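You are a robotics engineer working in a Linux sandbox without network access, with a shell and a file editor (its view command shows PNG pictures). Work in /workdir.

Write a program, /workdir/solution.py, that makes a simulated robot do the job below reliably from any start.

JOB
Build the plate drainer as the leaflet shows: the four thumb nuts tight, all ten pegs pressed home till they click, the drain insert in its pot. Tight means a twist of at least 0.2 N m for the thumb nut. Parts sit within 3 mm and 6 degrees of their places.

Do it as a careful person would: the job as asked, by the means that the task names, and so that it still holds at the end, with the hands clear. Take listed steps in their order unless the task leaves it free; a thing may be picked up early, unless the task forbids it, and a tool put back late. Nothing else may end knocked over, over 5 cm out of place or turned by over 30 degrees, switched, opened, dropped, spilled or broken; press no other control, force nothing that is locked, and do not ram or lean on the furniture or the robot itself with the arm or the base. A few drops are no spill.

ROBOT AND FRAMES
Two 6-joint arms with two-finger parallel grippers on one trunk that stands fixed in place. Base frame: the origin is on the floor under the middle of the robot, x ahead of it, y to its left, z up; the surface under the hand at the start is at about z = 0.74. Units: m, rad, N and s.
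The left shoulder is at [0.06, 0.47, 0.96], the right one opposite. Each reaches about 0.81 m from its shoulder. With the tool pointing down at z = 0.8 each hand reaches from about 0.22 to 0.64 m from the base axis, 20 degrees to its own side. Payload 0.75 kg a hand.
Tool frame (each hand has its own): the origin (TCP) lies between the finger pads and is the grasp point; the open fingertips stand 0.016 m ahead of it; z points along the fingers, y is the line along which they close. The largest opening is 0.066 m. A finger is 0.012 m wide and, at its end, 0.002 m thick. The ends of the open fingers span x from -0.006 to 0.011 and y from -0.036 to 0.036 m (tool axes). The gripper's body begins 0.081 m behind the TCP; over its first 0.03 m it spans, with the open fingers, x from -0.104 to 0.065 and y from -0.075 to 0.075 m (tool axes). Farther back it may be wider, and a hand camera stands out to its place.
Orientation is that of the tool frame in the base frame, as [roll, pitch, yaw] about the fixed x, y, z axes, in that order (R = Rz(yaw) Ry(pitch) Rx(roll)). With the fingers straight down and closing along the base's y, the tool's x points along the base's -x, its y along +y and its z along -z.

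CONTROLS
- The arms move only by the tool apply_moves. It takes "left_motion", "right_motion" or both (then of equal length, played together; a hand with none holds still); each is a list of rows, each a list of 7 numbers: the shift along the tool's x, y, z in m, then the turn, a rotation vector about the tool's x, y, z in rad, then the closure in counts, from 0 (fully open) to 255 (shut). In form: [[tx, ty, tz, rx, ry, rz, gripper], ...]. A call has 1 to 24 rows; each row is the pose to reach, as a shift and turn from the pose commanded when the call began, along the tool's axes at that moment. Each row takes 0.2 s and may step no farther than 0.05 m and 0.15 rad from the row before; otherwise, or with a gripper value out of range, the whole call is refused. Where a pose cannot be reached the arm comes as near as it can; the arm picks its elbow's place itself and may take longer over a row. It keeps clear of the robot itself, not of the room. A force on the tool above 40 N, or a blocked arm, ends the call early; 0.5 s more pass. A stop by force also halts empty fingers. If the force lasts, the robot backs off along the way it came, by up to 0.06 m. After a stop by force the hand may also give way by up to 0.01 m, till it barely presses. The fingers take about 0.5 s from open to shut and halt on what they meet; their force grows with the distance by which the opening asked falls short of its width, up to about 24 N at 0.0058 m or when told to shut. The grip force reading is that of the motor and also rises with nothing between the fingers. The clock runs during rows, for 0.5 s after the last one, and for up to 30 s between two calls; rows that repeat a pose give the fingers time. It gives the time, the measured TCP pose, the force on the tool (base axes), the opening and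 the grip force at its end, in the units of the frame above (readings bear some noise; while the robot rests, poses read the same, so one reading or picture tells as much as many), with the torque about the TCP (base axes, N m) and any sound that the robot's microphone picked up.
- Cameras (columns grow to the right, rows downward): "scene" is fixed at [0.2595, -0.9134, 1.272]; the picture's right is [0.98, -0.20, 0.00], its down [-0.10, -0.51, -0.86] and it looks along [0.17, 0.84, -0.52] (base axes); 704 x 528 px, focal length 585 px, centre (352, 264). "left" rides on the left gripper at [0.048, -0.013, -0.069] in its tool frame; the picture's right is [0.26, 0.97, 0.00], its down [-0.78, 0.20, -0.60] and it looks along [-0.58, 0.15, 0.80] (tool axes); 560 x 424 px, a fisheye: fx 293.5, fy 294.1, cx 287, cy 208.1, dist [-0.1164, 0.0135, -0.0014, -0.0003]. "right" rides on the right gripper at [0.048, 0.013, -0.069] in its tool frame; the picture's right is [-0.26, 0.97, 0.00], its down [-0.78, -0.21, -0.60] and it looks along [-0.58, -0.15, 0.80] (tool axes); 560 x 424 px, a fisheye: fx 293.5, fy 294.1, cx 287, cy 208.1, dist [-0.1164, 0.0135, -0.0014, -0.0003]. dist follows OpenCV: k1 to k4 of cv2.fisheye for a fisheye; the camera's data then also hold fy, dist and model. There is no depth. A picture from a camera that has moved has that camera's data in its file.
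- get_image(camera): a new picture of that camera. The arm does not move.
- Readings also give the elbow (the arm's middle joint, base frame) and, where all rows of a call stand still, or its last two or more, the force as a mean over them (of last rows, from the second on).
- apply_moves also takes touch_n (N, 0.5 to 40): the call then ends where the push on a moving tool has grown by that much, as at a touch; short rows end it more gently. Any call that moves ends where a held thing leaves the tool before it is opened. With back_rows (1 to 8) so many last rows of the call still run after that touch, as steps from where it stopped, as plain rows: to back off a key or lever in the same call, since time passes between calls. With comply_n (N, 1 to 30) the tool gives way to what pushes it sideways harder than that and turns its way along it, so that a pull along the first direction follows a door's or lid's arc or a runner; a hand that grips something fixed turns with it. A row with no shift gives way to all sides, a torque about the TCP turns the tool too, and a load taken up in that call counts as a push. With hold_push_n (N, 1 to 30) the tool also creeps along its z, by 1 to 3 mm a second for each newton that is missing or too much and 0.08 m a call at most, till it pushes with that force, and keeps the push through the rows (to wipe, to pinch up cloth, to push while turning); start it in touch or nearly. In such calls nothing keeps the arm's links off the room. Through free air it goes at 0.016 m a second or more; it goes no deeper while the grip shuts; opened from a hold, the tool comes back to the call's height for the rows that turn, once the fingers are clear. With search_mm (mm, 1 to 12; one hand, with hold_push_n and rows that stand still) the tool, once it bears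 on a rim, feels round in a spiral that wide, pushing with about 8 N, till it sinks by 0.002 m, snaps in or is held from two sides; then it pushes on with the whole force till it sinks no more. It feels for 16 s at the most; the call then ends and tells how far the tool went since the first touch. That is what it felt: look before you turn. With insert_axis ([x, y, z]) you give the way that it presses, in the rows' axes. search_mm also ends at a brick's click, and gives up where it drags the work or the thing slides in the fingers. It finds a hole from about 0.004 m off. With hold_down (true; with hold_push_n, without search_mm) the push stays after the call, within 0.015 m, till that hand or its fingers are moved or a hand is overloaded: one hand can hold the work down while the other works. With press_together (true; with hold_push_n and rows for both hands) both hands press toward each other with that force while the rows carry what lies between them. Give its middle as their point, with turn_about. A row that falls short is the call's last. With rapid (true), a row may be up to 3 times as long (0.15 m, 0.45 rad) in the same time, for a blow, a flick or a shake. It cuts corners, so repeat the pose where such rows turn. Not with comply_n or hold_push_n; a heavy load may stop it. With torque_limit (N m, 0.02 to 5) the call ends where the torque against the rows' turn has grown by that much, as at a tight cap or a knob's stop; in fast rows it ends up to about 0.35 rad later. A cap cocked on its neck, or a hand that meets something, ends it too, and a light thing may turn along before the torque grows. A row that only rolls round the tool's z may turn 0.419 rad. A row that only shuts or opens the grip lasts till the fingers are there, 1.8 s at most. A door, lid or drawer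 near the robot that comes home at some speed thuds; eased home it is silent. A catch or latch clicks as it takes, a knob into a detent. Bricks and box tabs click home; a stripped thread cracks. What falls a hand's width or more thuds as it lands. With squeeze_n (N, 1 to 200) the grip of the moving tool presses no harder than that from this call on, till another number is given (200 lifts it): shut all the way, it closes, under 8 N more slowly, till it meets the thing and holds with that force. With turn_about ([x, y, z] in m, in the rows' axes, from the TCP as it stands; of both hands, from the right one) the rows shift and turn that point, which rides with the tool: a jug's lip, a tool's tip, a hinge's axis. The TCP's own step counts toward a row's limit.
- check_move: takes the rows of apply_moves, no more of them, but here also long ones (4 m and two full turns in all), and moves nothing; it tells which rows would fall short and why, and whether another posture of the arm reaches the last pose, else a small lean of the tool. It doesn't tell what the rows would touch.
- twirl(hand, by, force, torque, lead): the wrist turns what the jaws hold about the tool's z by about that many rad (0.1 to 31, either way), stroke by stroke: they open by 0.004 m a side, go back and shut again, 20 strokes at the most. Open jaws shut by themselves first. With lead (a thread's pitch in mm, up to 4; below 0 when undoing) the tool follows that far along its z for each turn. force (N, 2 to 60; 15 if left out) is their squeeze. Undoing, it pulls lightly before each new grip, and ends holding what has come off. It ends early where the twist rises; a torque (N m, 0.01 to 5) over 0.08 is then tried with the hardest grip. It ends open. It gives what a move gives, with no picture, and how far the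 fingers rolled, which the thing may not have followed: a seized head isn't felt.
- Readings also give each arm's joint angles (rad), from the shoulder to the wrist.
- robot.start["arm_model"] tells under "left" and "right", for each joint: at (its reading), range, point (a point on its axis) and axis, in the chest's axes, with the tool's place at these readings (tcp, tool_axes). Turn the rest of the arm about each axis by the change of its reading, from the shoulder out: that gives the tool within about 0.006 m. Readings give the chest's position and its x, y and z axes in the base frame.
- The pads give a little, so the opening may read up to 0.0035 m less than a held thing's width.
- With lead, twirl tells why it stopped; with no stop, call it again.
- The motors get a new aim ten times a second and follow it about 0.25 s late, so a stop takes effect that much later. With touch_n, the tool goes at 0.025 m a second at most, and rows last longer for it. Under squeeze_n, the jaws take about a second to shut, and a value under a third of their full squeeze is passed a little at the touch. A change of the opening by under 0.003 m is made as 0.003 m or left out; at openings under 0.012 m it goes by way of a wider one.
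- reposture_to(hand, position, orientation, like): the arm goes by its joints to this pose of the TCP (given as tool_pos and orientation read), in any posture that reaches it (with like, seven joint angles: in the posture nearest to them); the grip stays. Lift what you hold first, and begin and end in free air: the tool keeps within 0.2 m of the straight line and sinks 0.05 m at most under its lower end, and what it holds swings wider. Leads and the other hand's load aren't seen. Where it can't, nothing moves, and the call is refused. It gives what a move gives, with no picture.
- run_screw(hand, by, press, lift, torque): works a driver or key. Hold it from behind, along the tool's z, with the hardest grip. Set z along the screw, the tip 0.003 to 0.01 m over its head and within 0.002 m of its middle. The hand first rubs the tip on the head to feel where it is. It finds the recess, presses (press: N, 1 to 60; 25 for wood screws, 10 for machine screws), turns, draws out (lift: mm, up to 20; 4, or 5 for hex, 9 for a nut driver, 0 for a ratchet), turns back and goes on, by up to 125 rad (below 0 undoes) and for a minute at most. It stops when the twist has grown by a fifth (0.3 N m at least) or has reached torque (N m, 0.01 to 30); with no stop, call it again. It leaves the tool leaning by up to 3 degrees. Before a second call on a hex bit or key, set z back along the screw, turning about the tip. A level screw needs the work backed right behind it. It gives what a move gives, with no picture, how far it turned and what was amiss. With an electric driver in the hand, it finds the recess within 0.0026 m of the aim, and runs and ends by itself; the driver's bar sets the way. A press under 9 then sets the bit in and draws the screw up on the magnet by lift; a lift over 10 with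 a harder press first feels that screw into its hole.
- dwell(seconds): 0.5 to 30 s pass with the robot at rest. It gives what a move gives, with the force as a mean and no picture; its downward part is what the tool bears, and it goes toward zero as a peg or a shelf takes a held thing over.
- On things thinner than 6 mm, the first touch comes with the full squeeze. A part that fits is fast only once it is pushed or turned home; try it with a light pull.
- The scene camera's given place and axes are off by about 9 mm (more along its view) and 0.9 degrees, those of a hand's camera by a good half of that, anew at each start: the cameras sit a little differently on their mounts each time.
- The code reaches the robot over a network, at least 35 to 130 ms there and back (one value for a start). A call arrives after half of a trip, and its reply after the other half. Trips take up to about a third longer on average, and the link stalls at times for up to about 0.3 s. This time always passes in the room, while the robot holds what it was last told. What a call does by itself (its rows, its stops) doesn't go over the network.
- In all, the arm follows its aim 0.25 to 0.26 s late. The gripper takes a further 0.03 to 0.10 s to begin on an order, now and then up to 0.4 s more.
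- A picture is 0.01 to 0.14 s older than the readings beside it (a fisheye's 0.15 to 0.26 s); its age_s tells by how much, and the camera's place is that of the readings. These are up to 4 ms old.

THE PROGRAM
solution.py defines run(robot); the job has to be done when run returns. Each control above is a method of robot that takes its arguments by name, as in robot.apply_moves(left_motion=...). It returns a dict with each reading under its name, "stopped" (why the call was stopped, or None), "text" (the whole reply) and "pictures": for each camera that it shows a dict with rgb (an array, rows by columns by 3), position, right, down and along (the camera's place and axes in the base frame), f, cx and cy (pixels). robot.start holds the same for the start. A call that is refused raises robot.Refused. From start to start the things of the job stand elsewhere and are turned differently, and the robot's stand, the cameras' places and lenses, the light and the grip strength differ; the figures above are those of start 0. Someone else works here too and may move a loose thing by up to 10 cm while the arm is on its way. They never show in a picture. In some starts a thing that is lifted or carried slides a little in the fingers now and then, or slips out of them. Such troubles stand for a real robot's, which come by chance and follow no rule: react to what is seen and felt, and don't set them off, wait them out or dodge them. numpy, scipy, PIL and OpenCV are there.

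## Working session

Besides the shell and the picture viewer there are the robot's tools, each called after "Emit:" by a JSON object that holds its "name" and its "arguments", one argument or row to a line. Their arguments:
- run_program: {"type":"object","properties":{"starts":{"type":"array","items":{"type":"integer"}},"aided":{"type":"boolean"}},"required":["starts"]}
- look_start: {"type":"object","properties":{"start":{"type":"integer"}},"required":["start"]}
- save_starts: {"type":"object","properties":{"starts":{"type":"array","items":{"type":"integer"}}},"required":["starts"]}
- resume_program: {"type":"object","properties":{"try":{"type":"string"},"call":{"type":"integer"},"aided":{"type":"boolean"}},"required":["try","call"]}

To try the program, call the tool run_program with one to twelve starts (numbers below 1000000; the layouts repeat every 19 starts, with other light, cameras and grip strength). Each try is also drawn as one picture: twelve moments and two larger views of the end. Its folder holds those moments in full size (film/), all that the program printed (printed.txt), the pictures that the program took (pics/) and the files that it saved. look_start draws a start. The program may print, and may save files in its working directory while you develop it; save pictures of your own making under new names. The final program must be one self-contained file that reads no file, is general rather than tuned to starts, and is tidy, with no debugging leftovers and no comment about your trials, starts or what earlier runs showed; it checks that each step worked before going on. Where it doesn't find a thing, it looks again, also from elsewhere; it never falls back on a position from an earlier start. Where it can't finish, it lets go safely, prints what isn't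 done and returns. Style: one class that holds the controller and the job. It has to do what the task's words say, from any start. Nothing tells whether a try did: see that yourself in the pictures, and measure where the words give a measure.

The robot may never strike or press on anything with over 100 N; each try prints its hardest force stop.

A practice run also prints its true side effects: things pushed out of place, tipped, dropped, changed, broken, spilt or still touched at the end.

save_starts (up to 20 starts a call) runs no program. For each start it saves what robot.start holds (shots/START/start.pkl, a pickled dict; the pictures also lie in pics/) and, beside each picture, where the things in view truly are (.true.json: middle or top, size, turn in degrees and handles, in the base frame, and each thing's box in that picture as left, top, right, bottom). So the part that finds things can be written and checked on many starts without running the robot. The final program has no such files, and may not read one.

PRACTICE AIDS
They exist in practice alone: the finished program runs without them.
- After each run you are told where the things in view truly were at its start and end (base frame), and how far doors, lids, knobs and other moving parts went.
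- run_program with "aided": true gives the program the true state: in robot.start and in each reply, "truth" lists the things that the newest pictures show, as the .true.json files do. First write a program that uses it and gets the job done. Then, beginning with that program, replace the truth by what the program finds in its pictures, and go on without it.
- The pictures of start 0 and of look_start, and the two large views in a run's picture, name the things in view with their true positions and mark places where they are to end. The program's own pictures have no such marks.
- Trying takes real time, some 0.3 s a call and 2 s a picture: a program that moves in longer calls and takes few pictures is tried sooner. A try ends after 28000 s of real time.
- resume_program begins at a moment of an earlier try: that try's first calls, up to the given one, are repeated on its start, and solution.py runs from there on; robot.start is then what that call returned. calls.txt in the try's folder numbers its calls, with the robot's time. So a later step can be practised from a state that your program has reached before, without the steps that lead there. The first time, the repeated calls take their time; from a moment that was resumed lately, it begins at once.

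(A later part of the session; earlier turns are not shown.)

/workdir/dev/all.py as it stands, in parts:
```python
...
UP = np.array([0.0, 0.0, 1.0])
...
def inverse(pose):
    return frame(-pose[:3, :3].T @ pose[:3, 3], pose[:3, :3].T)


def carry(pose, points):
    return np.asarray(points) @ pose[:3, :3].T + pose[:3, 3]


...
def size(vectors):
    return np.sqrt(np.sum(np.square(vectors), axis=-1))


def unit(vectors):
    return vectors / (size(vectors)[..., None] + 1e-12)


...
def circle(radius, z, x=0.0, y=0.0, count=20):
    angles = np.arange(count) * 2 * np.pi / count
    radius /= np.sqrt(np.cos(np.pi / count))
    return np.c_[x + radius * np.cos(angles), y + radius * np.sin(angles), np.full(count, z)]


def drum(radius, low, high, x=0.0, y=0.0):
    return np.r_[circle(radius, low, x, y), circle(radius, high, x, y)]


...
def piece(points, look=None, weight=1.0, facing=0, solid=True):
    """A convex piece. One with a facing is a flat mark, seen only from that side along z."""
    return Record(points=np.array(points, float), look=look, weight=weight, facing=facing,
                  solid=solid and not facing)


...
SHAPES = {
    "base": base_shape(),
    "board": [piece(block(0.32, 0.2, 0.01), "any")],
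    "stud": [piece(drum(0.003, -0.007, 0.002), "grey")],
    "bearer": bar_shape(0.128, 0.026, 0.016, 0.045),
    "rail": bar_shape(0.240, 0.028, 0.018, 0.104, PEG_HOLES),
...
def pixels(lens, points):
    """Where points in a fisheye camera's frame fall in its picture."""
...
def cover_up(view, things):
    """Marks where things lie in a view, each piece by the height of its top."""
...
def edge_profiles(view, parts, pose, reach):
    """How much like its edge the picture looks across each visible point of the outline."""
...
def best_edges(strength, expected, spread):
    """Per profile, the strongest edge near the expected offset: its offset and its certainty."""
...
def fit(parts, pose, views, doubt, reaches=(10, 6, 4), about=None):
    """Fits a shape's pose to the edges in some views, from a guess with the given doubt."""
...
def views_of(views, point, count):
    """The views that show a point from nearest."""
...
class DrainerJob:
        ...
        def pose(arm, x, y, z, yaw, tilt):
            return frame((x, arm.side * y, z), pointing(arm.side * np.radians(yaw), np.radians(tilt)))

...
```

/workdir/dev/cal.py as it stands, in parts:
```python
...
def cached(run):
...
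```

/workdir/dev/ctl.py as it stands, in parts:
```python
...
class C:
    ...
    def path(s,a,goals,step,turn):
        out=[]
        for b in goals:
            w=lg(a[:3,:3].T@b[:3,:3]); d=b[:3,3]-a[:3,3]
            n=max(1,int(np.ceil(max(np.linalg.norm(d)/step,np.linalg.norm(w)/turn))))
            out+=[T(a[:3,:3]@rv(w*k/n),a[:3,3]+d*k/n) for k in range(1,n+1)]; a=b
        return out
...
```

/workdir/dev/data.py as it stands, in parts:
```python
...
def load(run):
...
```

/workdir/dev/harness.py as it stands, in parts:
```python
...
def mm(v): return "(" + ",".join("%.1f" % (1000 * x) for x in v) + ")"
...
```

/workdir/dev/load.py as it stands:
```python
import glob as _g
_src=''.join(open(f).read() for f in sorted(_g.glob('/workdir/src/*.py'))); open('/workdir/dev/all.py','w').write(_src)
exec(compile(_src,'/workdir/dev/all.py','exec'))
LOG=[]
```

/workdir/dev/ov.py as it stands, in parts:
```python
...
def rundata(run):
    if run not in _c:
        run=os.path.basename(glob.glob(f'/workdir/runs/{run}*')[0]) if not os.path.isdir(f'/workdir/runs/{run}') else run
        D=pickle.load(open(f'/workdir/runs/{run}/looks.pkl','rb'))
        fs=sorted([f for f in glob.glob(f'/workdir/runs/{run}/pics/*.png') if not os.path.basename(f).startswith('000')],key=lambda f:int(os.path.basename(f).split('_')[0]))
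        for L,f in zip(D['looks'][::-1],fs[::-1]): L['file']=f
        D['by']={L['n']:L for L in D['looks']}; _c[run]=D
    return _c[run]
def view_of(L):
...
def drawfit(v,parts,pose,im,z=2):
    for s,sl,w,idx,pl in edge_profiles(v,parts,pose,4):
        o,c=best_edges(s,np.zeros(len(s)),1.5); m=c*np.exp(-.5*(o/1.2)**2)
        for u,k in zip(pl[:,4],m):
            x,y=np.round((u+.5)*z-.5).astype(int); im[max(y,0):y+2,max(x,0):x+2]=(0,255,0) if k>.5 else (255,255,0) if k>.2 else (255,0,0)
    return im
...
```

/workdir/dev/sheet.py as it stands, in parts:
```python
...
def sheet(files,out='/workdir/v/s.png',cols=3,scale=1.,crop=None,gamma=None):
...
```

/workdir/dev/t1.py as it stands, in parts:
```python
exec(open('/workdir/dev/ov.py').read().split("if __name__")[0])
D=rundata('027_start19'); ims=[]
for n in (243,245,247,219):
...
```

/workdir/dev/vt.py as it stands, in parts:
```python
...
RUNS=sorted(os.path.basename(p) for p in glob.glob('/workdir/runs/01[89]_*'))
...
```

View /workdir/v/s.png

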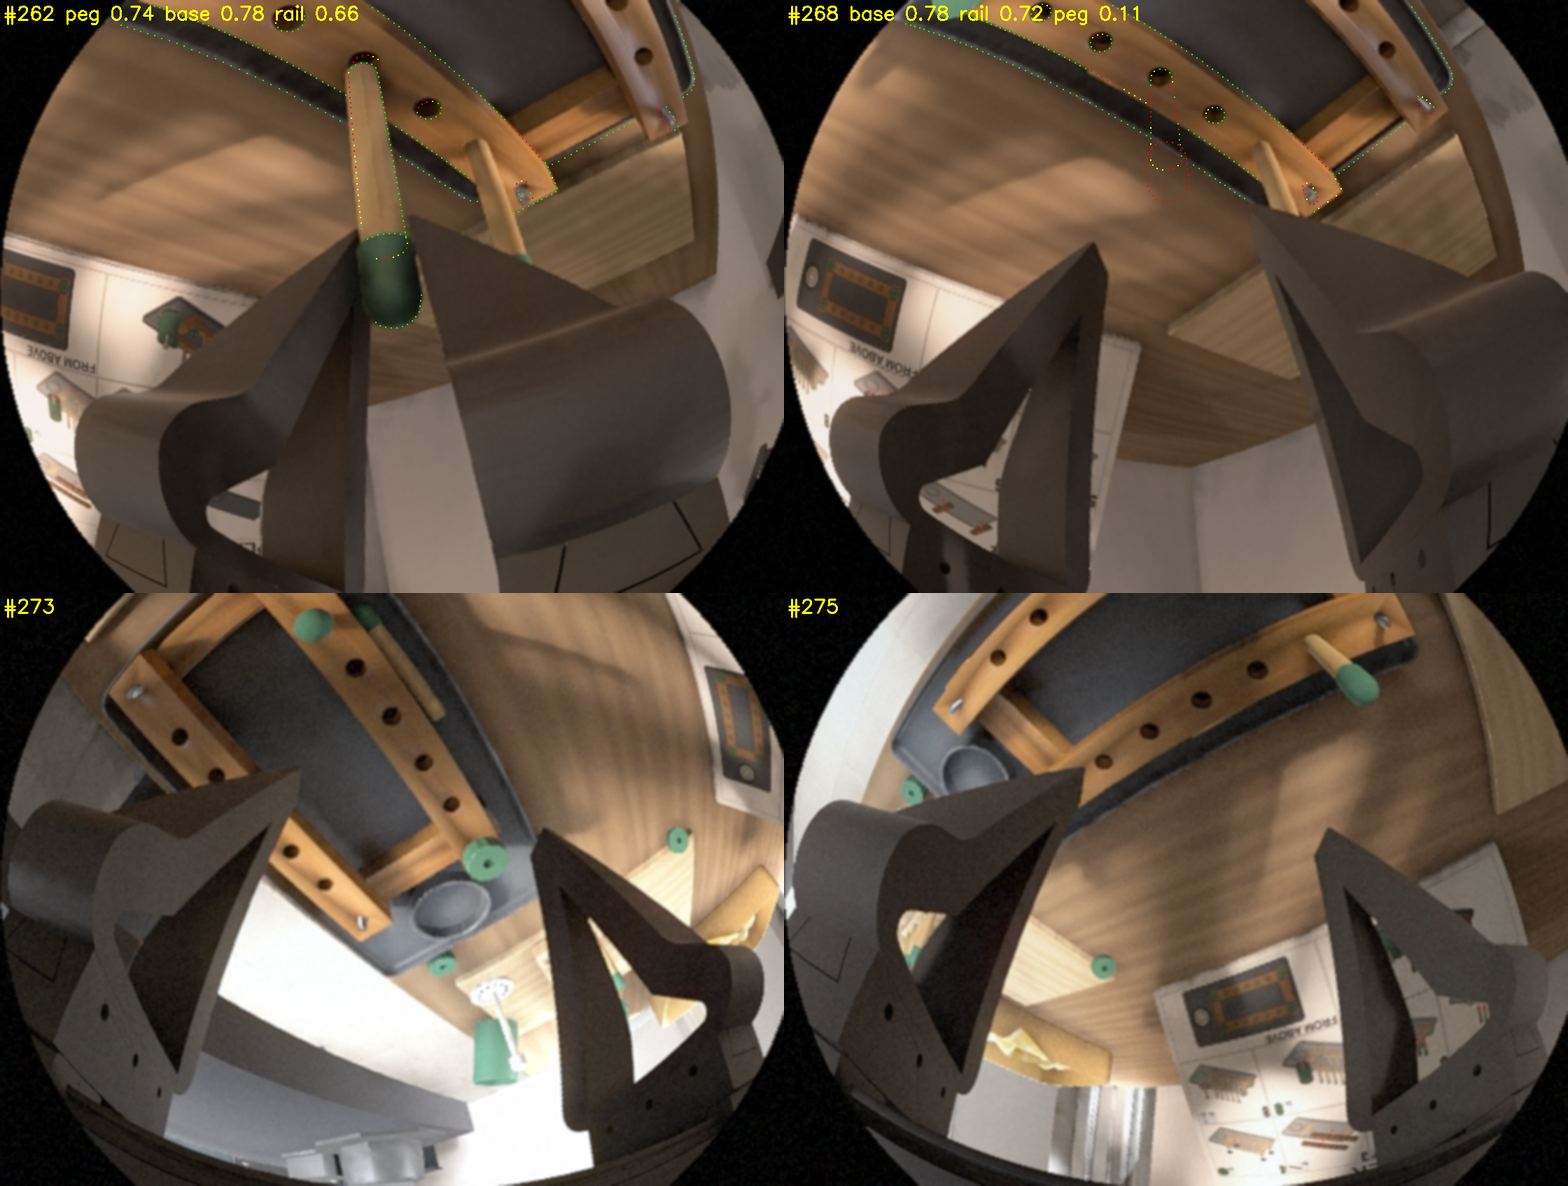

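```bash
cd /workdir && ./py - <<'E'
import cv2,numpy as np
a=[cv2.imread('runs/029_start19/film/'+f) for f in ('03_409s.png','04_458s.png','07_569s.png','11_773s.png')]
print(a[0].shape)
cv2.imwrite('v/s.png',np.vstack([np.hstack(a[:2]),np.hstack(a[2:])]))
E
dev/lg 029_start19 'CHECKPOINT 250' 150 150 | grep -v -e sight_base
```

```text
(400, 640, 3)
CHECKPOINT 250 t 384 wall 86
> install peg 3 of the far row
> pick peg@(471.3,-316.7,792.3) l0 right a-0.52 r0.0 o30 c1.2
#251 387.7 L17 (291.0,420.7,1020.3) s0.353 q-0.18 F[6,-2,3] Tz0.03 w36.1
#252 392.6 R20 (470.1,-317.1,872.9) s0.471 q-2.10 F[0,1,2] Tz-0.02 w49.5
#253 393.8 R3 (469.6,-317.1,868.3) s0.471 q-2.10 F[-3,-1,3] Tz-0.01 w49.5
- sight_loose peg@(471.3,-316.7,792.3) l0 = True [1 fits s0.77 n81 d(0.6,-0.7,0.7) r(-0.4,-1.1,1.4)]
#255 394.9 R2 (470.9,-317.2,859.0) s0.471 q-2.11 F[1,0,3] Tz-0.01 w29.4
#256 395.9 R2 (470.8,-315.3,857.7) s0.471 q-2.11 F[6,0,1] Tz-0.02 w29.4
#257 397.2 R4 (470.0,-316.2,828.6) s0.465 q-2.15 F[2,0,3] Tz-0.02 w29.4
#258 398.6 R1 (469.9,-316.7,828.3) s0.465 q-2.15 F[8,0,1] Tz0.01 w10.8
#259 400.6 R7 (469.4,-317.7,867.9) s0.470 q-2.10 F[-1,1,-6] Tz-0.02 w10.8
> fit_in right peg 3 of the far row
#260 404.8 R18 (423.3,18.4,879.9) s0.520 q-0.12 F[-6,-9,3] Tz0.01 w10.8
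> line_up right peg 3 of the far row (422.7,19.0,844.3)l29
#261 406.4 R5 (422.7,17.7,861.7) s0.516 q-0.12 F[1,3,4] Tz-0.04 w10.8
- sight_held right = True [1 fits s0.74 n96 d(-0.3,0.3,0.0) r(3.7,8.5,-1.1)]
> enter right peg 3 of the far row (421.6,17.1,844.8)l30 [[ 0.     0.   ]
[-0.001  0.   ]
[ 0.     0.   ]]
#263 408.7 R8 (421.2,18.2,855.0) s0.510 q-0.14 F[2,5,6] Tz-0.02 w10.8
> sink right (421.6,17.1,851.8)l30
#264 409.9 R3 (422.6,20.7,854.1) s0.512 q-0.13 F[-7,-10,5] Tz0.07 w10.8
#265 411.2 R1 (422.3,20.5,852.1) s0.512 q-0.13 F[1,1,-1] Tz-0.01 w23.7
#266 413.0 R6 (418.4,12.9,890.9) s0.511 q-0.11 F[0,-1,-5] Tz0.05 w23.7
> press peg@(421.0,17.7,818.2) l0 peg 3 of the far row
#267 415.4 R9 (418.9,15.6,897.7) s0.561 q0.05 F[-7,-11,-1] Tz-0.01 w35.7
#269 417.1 R5 (418.2,14.4,924.7) s0.568 q0.05 F[-1,-2,-5] Tz-0.03 w35.7
> find_again peg@(421.1,16.7,818.2) l0
> search peg [0.4211 0.0167 0.8182]
#270 421.6 R19 (288.6,-419.4,1021.6) s0.349 q0.27 F[-2,0,1] Tz0.00 w35.7
#271 426.2 L20 (419.4,49.2,923.0) s0.542 q1.44 F[-7,9,-1] Tz-0.02 w66.0
#272 427.8 L5 (411.6,25.9,897.9) s0.546 q1.54 F[-1,0,2] Tz0.02 w66.0
#274 432.1 L18 (414.8,25.2,898.5) s0.548 q0.03 F[-6,7,-1] Tz0.01 w66.0
#276 436.5 L18 (412.3,24.9,897.8) s0.547 q-1.47 F[7,-8,-2] Tz0.04 w66.0
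- standing right peg@(421.0,17.7,818.2) l0 peg 3 of the far row = None 
> pick peg@(471.4,-278.7,793.2) l0 right a-0.52 r0.0 o30 c1.2
#278 441.1 L18 (292.9,421.0,1020.1) s0.353 q-0.18 F[7,0,2] Tz0.00 w66.0
#279 445.7 R20 (453.3,-297.9,916.1) s0.503 q-1.97 F[-11,-4,-1] Tz0.02 w49.7
#280 447.7 R7 (468.6,-277.1,870.5) s0.521 q-2.35 F[2,0,3] Tz0.03 w49.7
- sight_loose peg@(471.4,-278.7,793.2) l0 = True [1 fits s0.79 n85 d(0.8,-1.2,0.4) r(-2.5,1.3,1.2)]
#282 449.0 R3 (470.0,-279.4,859.5) s0.519 q-2.36 F[2,2,4] Tz0.02 w29.7
#283 450.4 R4 (470.3,-279.7,828.3) s0.517 q-2.39 F[1,1,4] Tz0.04 w29.7
#284 451.7 R1 (470.0,-279.8,827.6) s0.517 q-2.39 F[2,2,0] Tz0.03 w10.8
#285 453.7 R7 (469.1,-281.1,867.8) s0.521 q-2.37 F[-2,0,-5] Tz-0.02 w10.8
> fit_in right peg 3 of the far row
#286 458.3 R20 (422.1,17.7,876.9) s0.518 q-0.12 F[2,2,3] Tz0.00 w10.8
> line_up right peg 3 of the far row (422.2,18.4,843.0)l29
#287 459.7 R4 (421.1,16.8,861.6) s0.514 q-0.13 F[1,2,3] Tz-0.02 w10.8
- sight_held right = True [1 fits s0.62 n98 d(-0.0,0.1,0.2) r(11.9,25.5,-5.9)]
> enter right peg 3 of the far row (421.7,17.0,843.9)l31 [[ 0.     0.   ]
[-0.001  0.   ]
[ 0.     0.   ]]
#289 461.8 R7 (423.6,18.7,857.8) s0.509 q-0.16 F[4,5,10] Tz-0.02 w10.8
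#290 464.2 R9 (420.1,17.1,857.7) s0.506 q-0.16 F[0,2,6] Tz-0.03 w10.8
#291 466.5 R8 (421.6,16.8,857.4) s0.507 q-0.16 F[-2,-3,6] Tz-0.01 w10.8
#292 467.9 R4 (420.2,15.3,868.7) s0.508 q-0.15 F[0,-1,-5] Tz0.02 w10.8
> line_up right peg 3 of the far row (421.7,17.0,843.9)l31
#293 469.2 R4 (420.3,16.5,861.3) s0.508 q-0.15 F[-2,-3,2] Tz-0.07 w10.8
- sight_held right = True [1 fits s0.68 n99 d(-0.5,-0.2,-0.1) r(-1.6,4.2,0.4)]
> enter right peg 3 of the far row (421.1,16.8,843.3)l31
#295 471.3 R7 (421.2,18.2,857.4) s0.506 q-0.15 F[0,1,7] Tz0.00 w10.8
#296 473.5 R8 (420.3,19.2,857.6) s0.507 q-0.15 F[2,3,7] Tz-0.01 w10.8
#297 475.7 R8 (422.9,17.0,857.2) s0.507 q-0.16 F[0,1,7] Tz0.01 w10.8
#298 478.0 R8 (422.8,18.6,857.0) s0.507 q-0.15 F[-3,-3,7] Tz0.01 w10.8
#299 479.4 R4 (421.4,17.6,867.8) s0.509 q-0.15 F[-1,-1,-6] Tz0.01 w10.8
> line_up right peg 3 of the far row (421.1,16.8,843.3)l31
#300 480.8 R4 (421.3,14.9,861.7) s0.507 q-0.16 F[2,3,4] Tz-0.01 w10.8
- sight_held right = True [1 fits s0.69 n101 d(-0.7,-0.3,0.1) r(0.4,-1.0,-0.7)]
> enter right peg 3 of the far row (420.7,16.5,843.1)l31
#302 483.1 R8 (420.0,16.2,856.8) s0.504 q-0.15 F[-5,-6,7] Tz-0.01 w10.8
#303 485.5 R8 (419.6,15.9,856.6) s0.504 q-0.16 F[-2,-2,6] Tz0.05 w10.8
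#304 487.9 R9 (421.0,14.4,856.6) s0.504 q-0.17 F[-1,-1,6] Tz-0.02 w10.8
#305 490.5 R10 (419.7,19.1,856.3) s0.507 q-0.16 F[-2,-2,5] Tz-0.06 w10.8
#306 492.9 R9 (422.0,16.9,856.3) s0.507 q-0.16 F[0,0,6] Tz0.01 w10.8
#307 494.3 R4 (420.8,15.7,868.2) s0.508 q-0.16 F[-1,-1,-5] Tz0.04 w10.8
> line_up right peg 3 of the far row (420.7,16.5,843.1)l31
#308 495.7 R4 (420.0,16.9,862.4) s0.507 q-0.16 F[2,2,4] Tz-0.04 w10.8
- sight_held right = True [1 fits s0.62 n102 d(0.2,-0.4,-0.3) r(7.7,25.3,-5.0)]
> enter right peg 3 of the far row (420.1,15.8,843.0)l33
#310 497.8 R7 (421.5,16.6,855.9) s0.502 q-0.19 F[-1,0,6] Tz0.02 w10.8
#311 500.4 R10 (418.9,18.8,855.6) s0.501 q-0.18 F[1,1,6] Tz-0.03 w10.8
#312 502.8 R9 (423.2,15.5,855.3) s0.501 q-0.19 F[2,4,5] Tz0.07 w10.8
#313 505.4 R10 (419.2,14.0,854.9) s0.499 q-0.20 F[2,3,6] Tz-0.02 w10.8
#314 508.0 R10 (421.3,18.4,854.7) s0.502 q-0.18 F[0,2,6] Tz-0.04 w10.8
#315 509.4 R4 (420.5,17.8,866.3) s0.505 q-0.17 F[-1,-1,-6] Tz-0.01 w10.8
> line_up right peg 3 of the far row (420.1,15.8,843.0)l33
#316 510.8 R4 (419.5,16.4,860.9) s0.502 q-0.18 F[-1,0,3] Tz-0.01 w10.8
- sight_held right = True [3 fits s0.68 n109 d(0.5,-0.1,0.3) r(-6.7,111.2,4.9)]
#318 512.4 R4 (415.5,14.0,856.1) s0.480 q-0.28 F[4,6,3] Tz-0.02 w10.8
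- sight_held right = True [1 fits s0.68 n107 d(-0.1,-0.0,0.4) r(-0.1,15.9,-0.3)]
> enter right peg 3 of the far row (417.8,12.0,843.3)l40
#320 514.9 R9 (418.3,12.1,856.1) s0.474 q-0.33 F[2,2,4] Tz-0.02 w10.8
#321 517.5 R10 (416.0,11.4,856.3) s0.472 q-0.32 F[1,2,5] Tz0.00 w10.6
#322 519.9 R9 (418.0,10.1,856.2) s0.472 q-0.35 F[-2,-1,6] Tz-0.03 w10.8
#323 522.5 R10 (416.6,14.6,856.3) s0.476 q-0.31 F[-4,-4,6] Tz-0.03 w10.6
#324 524.9 R9 (421.9,13.1,855.7) s0.476 q-0.32 F[0,1,5] Tz-0.00 w10.8
#325 526.3 R4 (420.7,11.8,866.9) s0.477 q-0.30 F[0,0,-6] Tz0.00 w10.8
> set_aside right
> put_down right (544.0,-72.0,781.5)l0 (544.0,-72.0,781.5)l0
#326 529.3 R11 (545.9,-78.2,840.6) s0.538 q-1.30 F[-8,-5,2] Tz0.03 w10.8
- sight_held right = True [9 fits s0.59 n107 d(-0.4,-0.0,0.6) r(-1.1,4.1,1.3)]
#328 531.1 R5 (543.1,-79.2,815.7) s0.534 q-1.35 F[-1,-1,3] Tz-0.07 w10.8
#329 532.4 R1 (542.4,-79.6,815.2) s0.534 q-1.35 F[-8,-4,0] Tz-0.01 w27.6
#330 534.0 R5 (541.7,-90.1,855.1) s0.531 q-1.29 F[0,1,-5] Tz0.00 w27.6
- sight_loose peg@(544.6,-73.6,781.5) l0 = False [1 fits s0.12 n93 d(1.7,-0.7,-0.0) r(-0.3,-1.0,-0.1)]
> find_again peg@(544.6,-73.6,781.5) l0
> search peg [ 0.5446 -0.0736  0.7815]
#332 538.8 R20 (501.2,-108.1,899.3) s0.547 q1.46 F[4,3,-4] Tz0.02 w65.8
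#333 540.4 R5 (501.4,-108.5,902.2) s0.548 q1.54 F[-2,-1,-5] Tz0.00 w65.8
#335 544.7 R18 (501.1,-110.6,899.1) s0.546 q0.05 F[3,4,-3] Tz-0.00 w65.8
#337 549.0 R18 (501.8,-108.4,902.0) s0.547 q-1.46 F[-2,-1,-1] Tz0.03 w65.8
> pick peg@(421.4,-354.8,792.8) l0 right a-0.52 r0.0 o30 c1.3
#339 553.1 R14 (418.7,-354.7,864.0) s0.417 q-2.21 F[-2,1,-1] Tz0.00 w49.7
- sight_loose peg@(421.4,-354.8,792.8) l0 = True [1 fits s0.78 n84 d(0.1,-1.0,0.6) r(-0.9,1.1,1.0)]
#341 554.3 R2 (422.1,-354.1,859.5) s0.417 q-2.21 F[-5,-1,2] Tz0.00 w29.7
#342 555.3 R2 (421.2,-353.6,859.2) s0.417 q-2.22 F[0,0,1] Tz-0.01 w29.7
#343 556.7 R4 (423.0,-353.7,829.2) s0.414 q-2.26 F[1,1,3] Tz-0.01 w29.7
#344 558.0 R1 (423.3,-354.3,829.1) s0.414 q-2.26 F[-8,-1,1] Tz0.04 w10.8
#345 560.0 R7 (424.1,-354.5,868.3) s0.420 q-2.20 F[-1,0,-6] Tz0.02 w10.8
> fit_in right peg 3 of the far row
#346 564.7 R20 (419.8,16.9,880.8) s0.517 q-0.12 F[-7,-9,1] Tz0.03 w10.8
> line_up right peg 3 of the far row (421.2,17.4,844.8)l29
#347 566.3 R5 (421.0,16.5,863.2) s0.513 q-0.12 F[1,2,4] Tz-0.03 w10.8
- sight_held right = True [1 fits s0.72 n94 d(-0.2,0.3,1.3) r(-2.9,-23.9,1.9)]
> enter right peg 3 of the far row (421.0,16.5,846.3)l28 [[ 0.     0.   ]
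[-0.001  0.   ]
[ 0.     0.   ]]
#349 568.6 R8 (421.1,16.2,857.1) s0.516 q-0.12 F[-4,-3,4] Tz-0.02 w10.8
> sink right (421.0,16.5,853.3)l28
#350 569.8 R3 (422.4,17.7,856.3) s0.517 q-0.12 F[0,-1,7] Tz0.00 w10.8
#351 573.0 R13 (422.1,16.9,853.0) s0.515 q-0.12 F[-2,-2,5] Tz-0.06 w10.8
#352 574.3 R1 (422.0,16.5,852.5) s0.516 q-0.12 F[-2,-1,-2] Tz0.02 w23.7
#353 576.1 R6 (418.0,9.4,893.0) s0.516 q-0.11 F[-1,0,-5] Tz0.03 w23.7
> press peg@(420.9,17.5,815.6) l0 peg 3 of the far row
#354 578.4 R8 (419.9,14.9,895.2) s0.559 q0.04 F[-8,-13,-1] Tz0.02 w35.7
- standing right peg@(420.9,17.5,815.6) l0 peg 3 of the far row = 0.008791 
#356 579.8 R1 (419.8,14.5,895.3) s0.560 q0.04 F[5,6,0] Tz0.00 w0.0
#357 581.2 R4 (419.7,12.8,881.1) s0.555 q0.04 F[2,3,4] Tz0.05 w0.0
#358 582.8 R5 (421.6,15.2,873.5) s0.555 q0.04 F[-4,-5,8] Tz-0.03 w0.0
```

View /workdir/v/s.png

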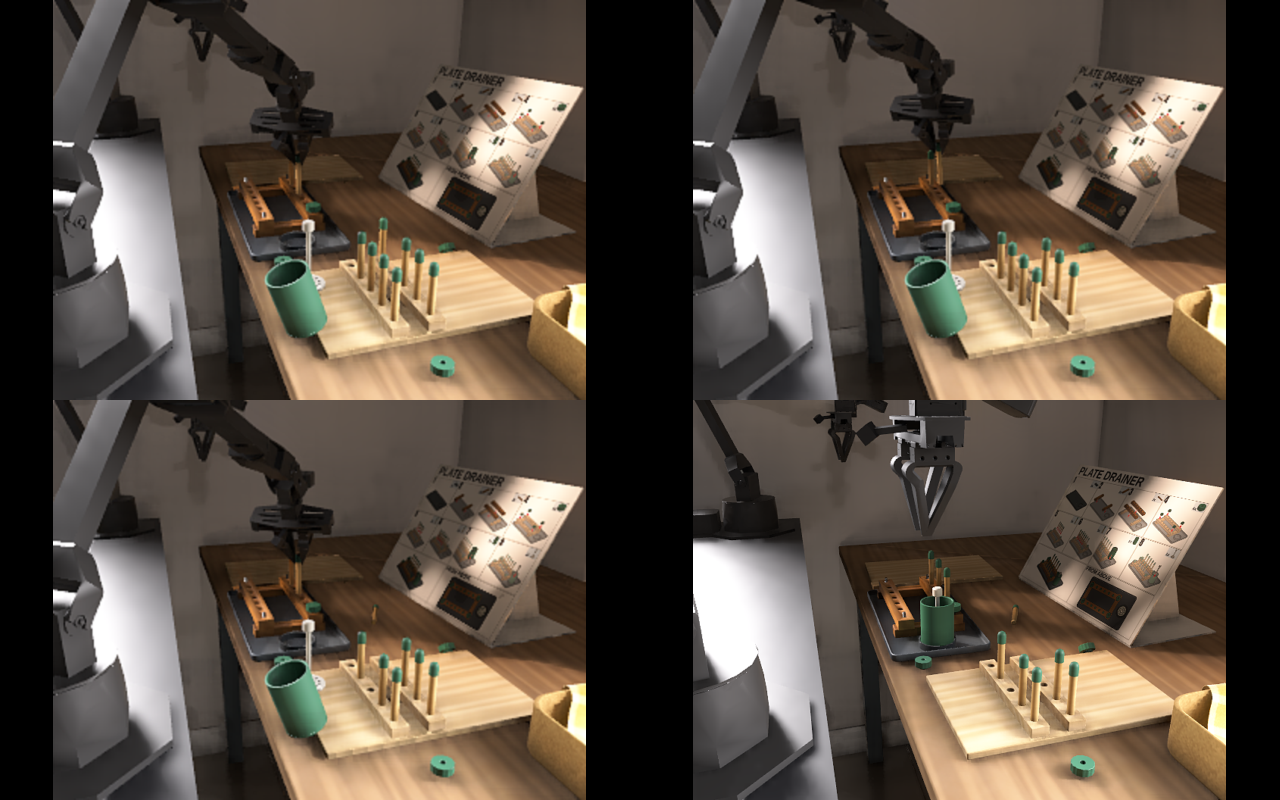

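```bash
cd /workdir && grep -l search_mm ex/* | head; ./py - <<'E'
import sys; sys.path.insert(0,'dev')
from ov import *
D=rundata('029_start19')
ims=[]
for n in sorted(D['by']):
    L=D['by'][n]
    if L.get('held') and L['held'][0]=='peg' and any(f['kind']=='rail' for f in L['fits']):
        v=view_of(L); pf=max([f for f in L['fits'] if f['kind']=='peg'],key=lambda f:f['score'])
        foot=pixels(v.lens,carry(inverse(L['mount'])@pf['pose'],[0,0,-.0415]))
        z=8; im=cv2.resize((255*(cv2.imread(L['file'])[...,::-1]/255)**.7).astype(np.uint8),None,fx=z,fy=z,interpolation=cv2.INTER_CUBIC)
        w=Record(**vars(v)); w.camera=L['mount']; drawfit(w,SHAPES['peg'],pf['pose'],im,z)
        x,y=(foot*z).astype(int); im=np.pad(im,((200,200),(200,200),(0,0)))[y:y+400,x+20:x+380].copy()
        cv2.putText(im,'#%d'%n,(4,24),0,.8,(255,255,0),2); ims.append(im)
sheet(ims,'v/s.png',4,1)
E
```

```text
(no output)
```

View /workdir/v/s.png

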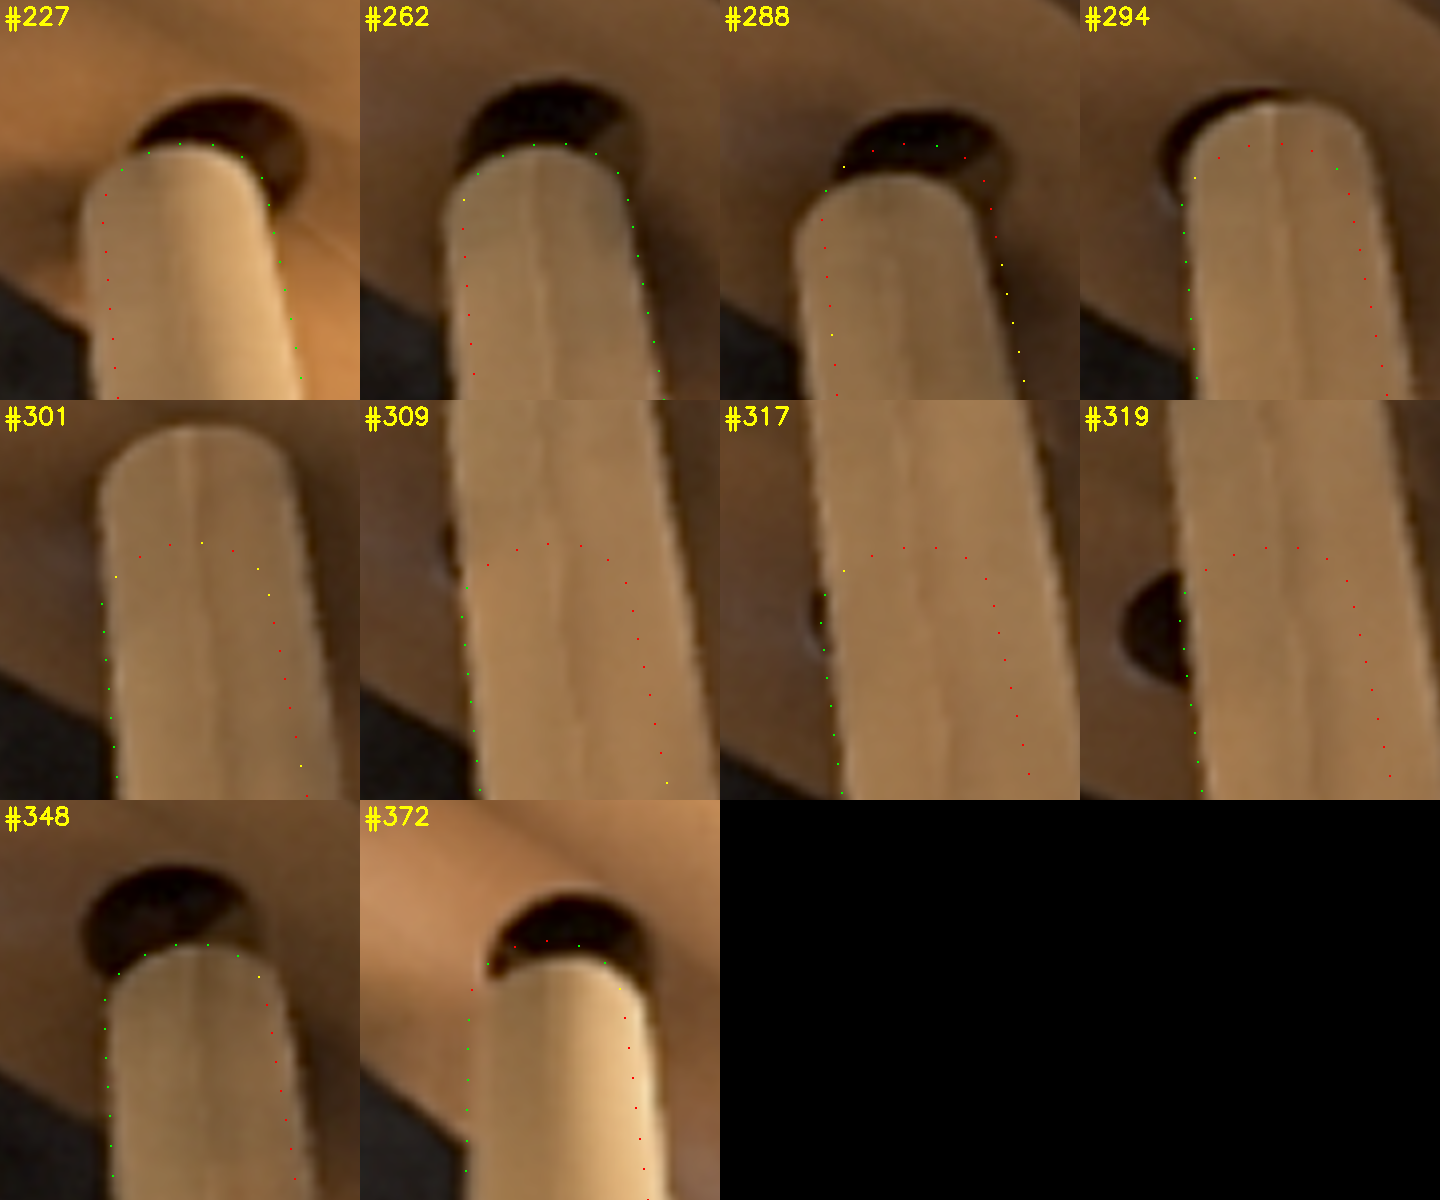

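```bash
cd /workdir && python3 -c "
import json,glob
f=sorted(glob.glob('shots/0/pics/*scene*.true.json')+glob.glob('shots/0/*scene*.true.json'))[0]
d=json.load(open(f))
d=d if isinstance(d,list) else d.get('things',d)
seen=set()
for t in d:
    k=t['name'][:6]
    if k in seen: continue
    seen.add(k); print(t)
" | cut -c1-260; ./py - <<'E'
import sys; sys.path.insert(0,'dev')
from ov import *
# signed misses per piece, in mm, over all recorded fits
from collections import defaultdict
acc=defaultdict(list)
for run in ('029_start19','027_start19','021_start19','021_start26'):
    try: D=rundata(run)
    except Exception as e: print(run,e); continue
    for n,L in D['by'].items():
        if 'camera' not in L or 'file' not in L: continue
        v=None; best={}
        for f in L['fits']:
            if f['kind'] and f['score']>.55 and f['score']>best.get(f['kind'],{'score':0})['score']: best[f['kind']]=f
        for kind,f in best.items():
            v=v or view_of(L); w=Record(**vars(v)); w.camera=f['camera']; own=np.allclose(f['camera'],L['mount'])
            if not own: cover_up(w,[t for t in v.things if t.kind!='board' and not (t.kind==kind and size(t.pose[:3,3]-f['guess'][:3,3])<.012) and not (t.kind=='base')])
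            for s,sl,wt,idx,pl in edge_profiles(w,SHAPES[kind],f['pose'],6):
                o,c=best_edges(s,np.zeros(len(s)),3.); mm=o/size(sl[:,:3])*1000
                if (c>.6).sum()>.5*len(c) and len(c)>8: acc[kind,int(idx[0]),own].append(np.mean(np.clip(mm[c>.6],-1.5,1.5)))
for k in sorted(acc): print(k,len(acc[k]),'%.2f +- %.2f'%(np.median(acc[k]),np.std(acc[k])))
E
```

```text
{'name': 'drainer base', 'centre': [0.523, -0.039, 0.764], 'size': [0.335, 0.17, 0.049], 'yaw': -96.0, 'tilt': 0, 'foot_top_z': [0.74, 0.789], 'box': [350, 202, 473, 315]}
{'name': 'short bearer', 'centre': [0.327, -0.031, 0.748], 'size': [0.128, 0.026, 0.016], 'yaw': 66.0, 'tilt': 0, 'foot_top_z': [0.74, 0.756], 'box': [275, 243, 311, 289]}
{'name': 'peg rail', 'centre': [0.477, 0.285, 0.759], 'size': [0.24, 0.028, 0.018], 'yaw': -2.0, 'tilt': 0, 'foot_top_z': [0.75, 0.768], 'box': [291, 175, 399, 193]}
{'name': 'cutlery pot', 'centre': [0.312, -0.386, 0.786], 'size': [0.056, 0.056, 0.08], 'yaw': 99.0, 'tilt': 18, 'foot_top_z': [0.738, 0.834], 'box': [278, 346, 344, 426]}
{'name': 'drain insert', 'centre': [0.354, -0.294, 0.8], 'size': [0.049, 0.049, 0.1], 'yaw': 57.0, 'tilt': 0, 'foot_top_z': [0.75, 0.85], 'box': [320, 294, 352, 368]}
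{'name': 'thumb nut', 'centre': [0.447, -0.513, 0.747], 'size': [0.025, 0.025, 0.014], 'yaw': -42.0, 'tilt': 0, 'foot_top_z': [0.74, 0.754], 'box': [439, 462, 464, 488]}
{'name': 'plate peg', 'centre': [0.425, -0.279, 0.792], 'size': [0.012, 0.012, 0.085], 'yaw': -90.0, 'tilt': 0, 'foot_top_z': [0.75, 0.835], 'box': [378, 294, 388, 339]}
('base', 0, False) 62 0.03 +- 0.08
('base', 1, False) 21 -0.04 +- 0.27
('base', 2, False) 18 0.04 +- 0.42
('base', 5, False) 30 -0.36 +- 0.32
('base', 6, False) 30 -0.63 +- 0.46
('base', 7, False) 7 -0.49 +- 0.39
('base', 8, False) 18 -0.34 +- 0.53
('bearer', 0, False) 10 0.01 +- 0.08
('bearer', 0, True) 16 -0.03 +- 0.04
('bearer', 1, False) 10 0.19 +- 0.19
('bearer', 1, True) 16 0.32 +- 0.10
('bearer', 3, False) 10 0.33 +- 0.19
('bearer', 3, True) 16 -0.12 +- 0.22
('nut', 0, False) 3 -0.06 +- 0.10
('nut', 0, True) 1 -0.12 +- 0.00
('nut', 1, False) 1 0.45 +- 0.00
('nut', 2, False) 2 0.26 +- 0.01
('nut', 2, True) 1 0.37 +- 0.00
('peg', 0, False) 14 0.04 +- 0.04
('peg', 0, True) 19 -0.02 +- 0.05
('peg', 1, False) 14 0.45 +- 0.30
('peg', 1, True) 19 0.28 +- 0.21
('pot', 0, False) 5 0.02 +- 0.11
('pot', 0, True) 1 0.07 +- 0.00
('pot', 1, False) 5 0.05 +- 0.07
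('pot', 1, True) 1 -0.12 +- 0.00
('rail', 0, False) 23 0.11 +- 0.13
('rail', 0, True) 4 0.04 +- 0.06
('rail', 1, False) 16 0.58 +- 0.36
('rail', 3, False) 4 0.12 +- 0.24
('rail', 3, True) 3 -0.05 +- 0.16
('rail', 5, False) 1 0.49 +- 0.00
('rail', 5, True) 2 0.19 +- 0.00
('rail', 6, False) 20 0.38 +- 0.12
('rail', 6, True) 4 0.54 +- 0.14
('rail', 7, False) 4 0.45 +- 0.04
('rail', 7, True) 4 0.53 +- 0.05
('rail', 8, False) 18 0.49 +- 0.05
('rail', 8, True) 4 0.38 +- 0.06
('rail', 9, False) 7 0.36 +- 0.10
('rail', 9, True) 4 0.29 +- 0.11
```

```bash
cd /workdir && cat dev/load.py; sed -n 1,60p dev/det.py; ls runs ex | tr '\n' ' '; sed -n 1,40p dev/off.py
```

```text
import glob as _g
_src=''.join(open(f).read() for f in sorted(_g.glob('/workdir/src/*.py'))); open('/workdir/dev/all.py','w').write(_src)
exec(compile(_src,'/workdir/dev/all.py','exec'))
LOG=[]
from cal import *
import multiprocessing as mp
NAME={'pot':'cutlery pot','peg':'plate peg','nut':'thumb nut','rail':'peg rail','bearer':'short bearer','insert':'drain insert'}
def job(run):
    cv2.setNumThreads(1); c=cached(run); t0=time.time(); K=[Record(kind='base',pose=c.B)]; out=run[9:]+'(%d)'%(int(run[9:])%19)
    V=[v for v in c.V if v.i in USE]
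    for kind,n in (('pot',1),('peg',10),('nut',4),('rail',2),('bearer',2),('insert',1),('board',2)):
        LOG.clear(); F=discover(kind,n,V,K); K+=F; sc=[f.score for f in F]; rest=[l[1] for l in LOG if l[1] not in sc]
        out+=' %s%s %.2f/%.2f'%(kind[:3],'' if len(F)==n else '!!%d'%len(F),min(sc+[1]),max(rest+[0]))+'n%d'%len(LOG)
        for t in c.truth:
            if t['name']==NAME.get(kind):
                p=carry(c.G,t['centre']); f=min(F,key=lambda f:size(f.pose[:3,3]-p)) if F else None
                e=size(f.pose[:3,3]-p)*1e3 if f else 999; tl=np.degrees(np.arccos(f.pose[2,2])) if f else 0
                if e>5 or abs(tl-t['tilt'])>5: out+='[e%d t%d/%d]'%(e,tl,t['tilt'])
    pickle.dump(K,open(f'/workdir/dev/cache/K{run}.pkl','wb'))
    return out+' %ds'%(time.time()-t0)
USE=range(13)
if __name__=='__main__':
    R=[r for r in RUNS if len(sys.argv)<2 or r[9:] in sys.argv[1:]]
    with mp.Pool(2) as p:
        for o in p.imap(job,R): print(o,flush=True)
ex: nut.py peck.py x.py  runs: 002_start0 003_start0 003_start1 003_start2 003_start3 003_start4 003_start5 004_start0 004_start1 004_start13 004_start16 005_start15 005_start6 005_start9 006_start13 007_start13 007_start32 008_start13 009_start13 010_start13 011_start13 012_start13 013_start13 014_start13 015_start13 016_start13 017_start13 018_start19 018_start20 018_start21 018_start22 018_start23 018_start24 018_start25 018_start26 018_start27 018_start28 019_start29 019_start30 019_start31 019_start33 019_start34 019_start35 019_start36 019_start37 020_start19 020_start21 020_start22 020_start23 021_start19 021_start21 021_start23 021_start26 022_start26 023_start19 024_start19 025_start19 026_start19 027_start19 028_start19 029_start19 """offline planner test with a teleporting world"""
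import sys,glob,pickle,time
sys.path.insert(0,'/workdir/dev')
exec(open('/workdir/dev/load.py').read())
LOG=[]
np.set_printoptions(precision=3,suppress=True,linewidth=200)
import multiprocessing as mp
def desc(arm,tool):
    q,s=backward(inverse(arm.root)@tool); return '%s s%.3f t%d'%(arm.name[0].upper(),s[0],np.degrees(lean(tool)))
class Off(DrainerJob):
    def read(s,r): pass
    def pick(s,thing,way):
        s.out.append('  pick %s %s l%d %s a%.2f c%.1f'%(thing.kind,thing.pose[:2,3],np.degrees(lean(thing.pose)),desc(way.arm,thing.pose@way.tool),way.grip.family[1],way.cost)); a=way.arm; a.held,a.hold,a.in_hand=thing,way.grip,way.held; s.n+=1; return True
    def put_down(s,arm,rel,rest):
        s.out[-1]+=' -> put %s l%d/%d %s'%(rest[:3,3],np.degrees(lean(rel)),np.degrees(lean(rest)),desc(arm,rel@inverse(arm.in_hand))); arm.held.pose=rest; arm.held=None
    def fit_in(s,arm,seat,ends):
        goal=s.base.pose@seat.pose; tools=goal@TURNINGS[seat.kind]@inverse(arm.in_hand); c,i=cheapest(arm,tools,arm.hold.width+.008,s.land(arm.held))
        s.out[-1]+=' => %s %s c%.1f'%(seat.name,desc(arm,tools[i]),c); arm.held.pose=goal; arm.held.seat=seat; arm.held=None; return True
    def find_again(s,t): raise LookupError('no plan for %s at %s'%(t.kind,t.pose[:3,3]))
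    def cross(s,*a): raise StopIteration
    def drag(s,goal,holds):
        try: DrainerJob.drag(s,goal,holds)
        except StopIteration: pass
        s.out.append('  drag %s -> %s'%(s.base.pose[:2,3],goal[:2,3])); s.shift_base(goal)
def job(run):
    global discover,table_bounds
    cv2.setNumThreads(1); t0=time.time(); K=pickle.load(open(f'/workdir/dev/cache/K{run}.pkl','rb'))
    j=Off(Record(start=None)); j.out=[]; j.n=0; j.base=K[0]; j.base.seat=None
    K=[k for k in K if k.kind!='board' or abs(k.pose[1,3])>.15]
    discover=lambda kind,*a:[k for k in K if k.kind==kind]; table_bounds=lambda *a:pickle.load(open(f'/workdir/dev/cache/T{run}.pkl','rb'))
    j.take_stock([]); err=''
    try:
        j.bring_base()
        while j.open_seats: j.install(j.open_seats[0]); j.open_seats.pop(0)
    except LookupError as e: err=' FAIL '+str(e)
    open(f'/workdir/v/off{run[9:]}.txt','w').write('\n'.join(j.out)+'\n')
    return '%s(%d) picks %d %ds%s'%(run[9:],int(run[9:])%19,j.n,time.time()-t0,err)
if __name__=='__main__':
    R=sorted(p.split('/K')[-1][:-4] for p in glob.glob('/workdir/dev/cache/K*.pkl')); R=[r for r in R if len(sys.argv)<2 or r[9:] in sys.argv[1:]]
    with mp.Pool(2) as p:
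```

```bash
cd /workdir && cat dev/cal.py | head -50; cat > dev/t1.py <<'E'
from cal import *
from collections import defaultdict
def peg(R=.006,top=.0425,low=.025,r=.005):
    dome=[circle(R*np.cos(a), top-R+R*np.sin(a),count=12) for a in (0,.5,1,1.4)]
    return [piece(np.vstack([circle(R,low)]+dome),"green"),piece(drum(r,-.0425,low),"any",.3)]
import pickle
for R,low in ((.0058,.025),(.006,.025),(.006,.026),(.006,.0245)):
  P=peg(R,low=low); rows=[]
  for run in RUNS[:6]:
    c=cached(run); K=pickle.load(open(f'/workdir/dev/cache/K{run}.pkl','rb'))
    for t in [k for k in K if k.kind=='peg'][:5]:
        V=views_of(c.V,t.pose[:3,3]+UP*.03,6)
        for v in V: cover_up(v,[k for k in K if k is not t and k.kind!='board'])
        r=fit(P,t.pose,V,[.003,.003,.003,.02,.02,.01],(6,4,4))
        # per-view shift removed by the symmetric mean
        e=[]
        for v in V:
            rv=fit(P,r.pose,[v],[.002,.002,.0001,.001,.001,.001],(4,4))
            for s,sl,wt,idx,pl in edge_profiles(v,P,rv.pose,4):
                o,ce=best_edges(s,np.zeros(len(s)),2.); m=o/size(sl[:,:3])*1000; n=unit(sl[:,:3]); ok=ce>.6
                if idx[0]==0:
                    for name,sel in (('side',abs(n[:,2])<.15),('up',n[:,2]>.3),('dn',n[:,2]<-.3)): rows+=[(name,x) for x in m[ok&sel]]
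                else: rows+=[('shaft',x) for x in m[ok&(abs(n[:,2])<.15)]]
        rows.append(('z',r.pose[2,3]*1000)); rows.append(('score',r.score))
  d=defaultdict(list)
  for k,x in rows: d[k].append(x)
  print(R,low,{k:round(float(np.median(x)),2) for k,x in d.items()})
E
cd dev && ../py t1.py
```

```text
from vt import *
SH={'left':np.array([.06,.47,.96]),'right':np.array([.06,-.47,.96])}
def whiten(info,extra): return np.linalg.cholesky(np.linalg.inv(np.linalg.inv(info)+extra)).T
def camera(A,x,q): return frame(SH[A.h])@twist(x[12:18])@frame(-SH[A.h])@forward(A.ch,q+x[:6])[0]@inverse(twist(x[6:12]))@A.nom
def obs(v,r):
    L=np.eye(6); L[:3,3:]=np.cross(np.eye(3),r.pose[:3,3]-v.camera[:3,3]).T
    return (v.q,inverse(v.camera)@r.pose,v.camera,whiten(r.info,L@np.diag([.0004**2]*3+[.0015**2]*3)@L.T))
def ba(arms,B,pl=(.003,.003),fing=1.,scale=False):
    sig=np.r_[[.02,.012,.015,.05,.04,.05],[.006]*3,[.008]*3,[pl[0]]*3,[pl[1]]*3]; n=len(arms)*18
    def res(x):
        Bx=nudged(B,np.r_[x[n:n+2],0,0,0,x[n+2]]); o=[];p=[]
        for k,A in enumerate(arms):
            y=x[18*k:18*k+18]
            for q,Z,cam,W in A.obs:
                Z=Z.copy(); Z[:3,3]*=1+x[-1]; o.append(W@gap(cam@Z,cam@inverse(camera(A,y,q))@Bx))
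            p+=[y/sig,gap(twist(y[6:12]),A.f.pose)/([.0007,.0007,.001,.003,.004,.003])*fing]
        return np.r_[np.concatenate(o),np.concatenate(p),x[-1]/(.01 if scale else 1e-6)]
    s=least_squares(res,np.r_[np.concatenate([A.x for A in arms]),np.zeros(4)],x_scale=.01,loss='soft_l1',ftol=1e-4)
    for k,A in enumerate(arms):
        A.x=s.x[18*k:18*k+18]
        for v in A.V: v.camera=camera(A,A.x,v.q)
    m=sum(len(A.obs) for A in arms)*6
    return nudged(B,np.r_[s.x[n:n+2],0,0,0,s.x[n+2]]),np.sqrt(np.mean(s.fun[:m]**2)),s.x[-1]
def calibrate(run,BASE,use=(0,1,2,3,4,5,10,11)):
    st,D=DD.load(run); arms=[]; Bs=[]
    for h in SH:
        V=[mkview(d) for d in D[:-2] if d['h']==h]; nom=np.mean([inverse(v.tool)@v.camera for v in V],0); nom[:3,:3]=squared(nom[:3,:3].T)
        A=Record(h=h,V=V,nom=nom,ch=chain_of(st['arm_model'][h],np.array([0,0,.96])),f=find_fingers(V[:13],nom),obs=[]); A.x=np.r_[np.zeros(6),gap(np.eye(4),A.f.pose),np.zeros(6)]; arms.append(A)
        for i,v in enumerate(V):
            v.q=solve_joints(A.ch,v.camera@inverse(nom),v.q)[0]; v.camera=camera(A,A.x,v.q); paint(v.cover,v.lens,inverse(nom)@A.f.pose,finger_shape(v.width),9,3)
            if i in use:
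                g=spot_base(v,frame((.52,0,TABLE),rot(UP*-np.pi/2)),.14,.4)
                if g is None: continue
                r=fit(BASE,g,[v],[.015]*3+[.05]*3,(20,12,6,4))
                if r.score>.68: A.obs.append(obs(v,r)); Bs.append(r.pose)
    B=frame(np.r_[np.median([b[:2,3] for b in Bs],0),TABLE],rot(UP*np.median([heading(b[:,0]) for b in Bs])))
    B,rms,_=ba(arms,B)
    for A in arms:
        A.obs=[]; A.fits=[]
        for i in use:
            v=A.V[i]; r=fit(BASE,B,[v],[.004]*3+[.015]*3,(10,6,4))
            if r.score>.6: A.obs.append(obs(v,r)); A.fits.append((v,r))
    B,rms,_=ba(arms,B)
    tr={(t['name'],tuple(t['centre'])):t for d in D for t in d['truth']}
    return Record(arms=arms,B=B,rms=rms,truth=list(tr.values()),run=run)
def cached(run):
    c=pickle.load(open(f'/workdir/dev/cache/{run}.pkl','rb')); st,D=DD.load(run); D={d['id']:d for d in D}; c.V=[]
    for A in c.arms:
        for i,v in enumerate(A.V):
            w=mkview(D[v.id]); v.rgb,v.blank,v.cover=w.rgb,w.blank,w.cover; [paint(v.cover,v.lens,inverse(A.mount),p,9,3) for p in finger_shape(v.width)]; v.i=i; v.hand=v.cover.copy()
python3.13: can't open file '/workdir/t1.py': [Errno 2] No such file or directory
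```

```bash
cd /workdir && ./py dev/t1.py
```

```text
0.0058 0.025 {'side': -0.11, 'up': -0.27, 'dn': -0.23, 'shaft': -0.04, 'z': 792.63, 'score': 0.73}
0.006 0.025 {'side': -0.25, 'up': -0.36, 'dn': -0.33, 'shaft': -0.05, 'z': 792.66, 'score': 0.71}
0.006 0.026 {'side': -0.23, 'up': -0.2, 'dn': -0.14, 'shaft': -0.05, 'z': 792.3, 'score': 0.73}
0.006 0.0245 {'side': -0.27, 'up': -0.39, 'dn': -0.54, 'shaft': -0.05, 'z': 792.72, 'score': 0.69}
```

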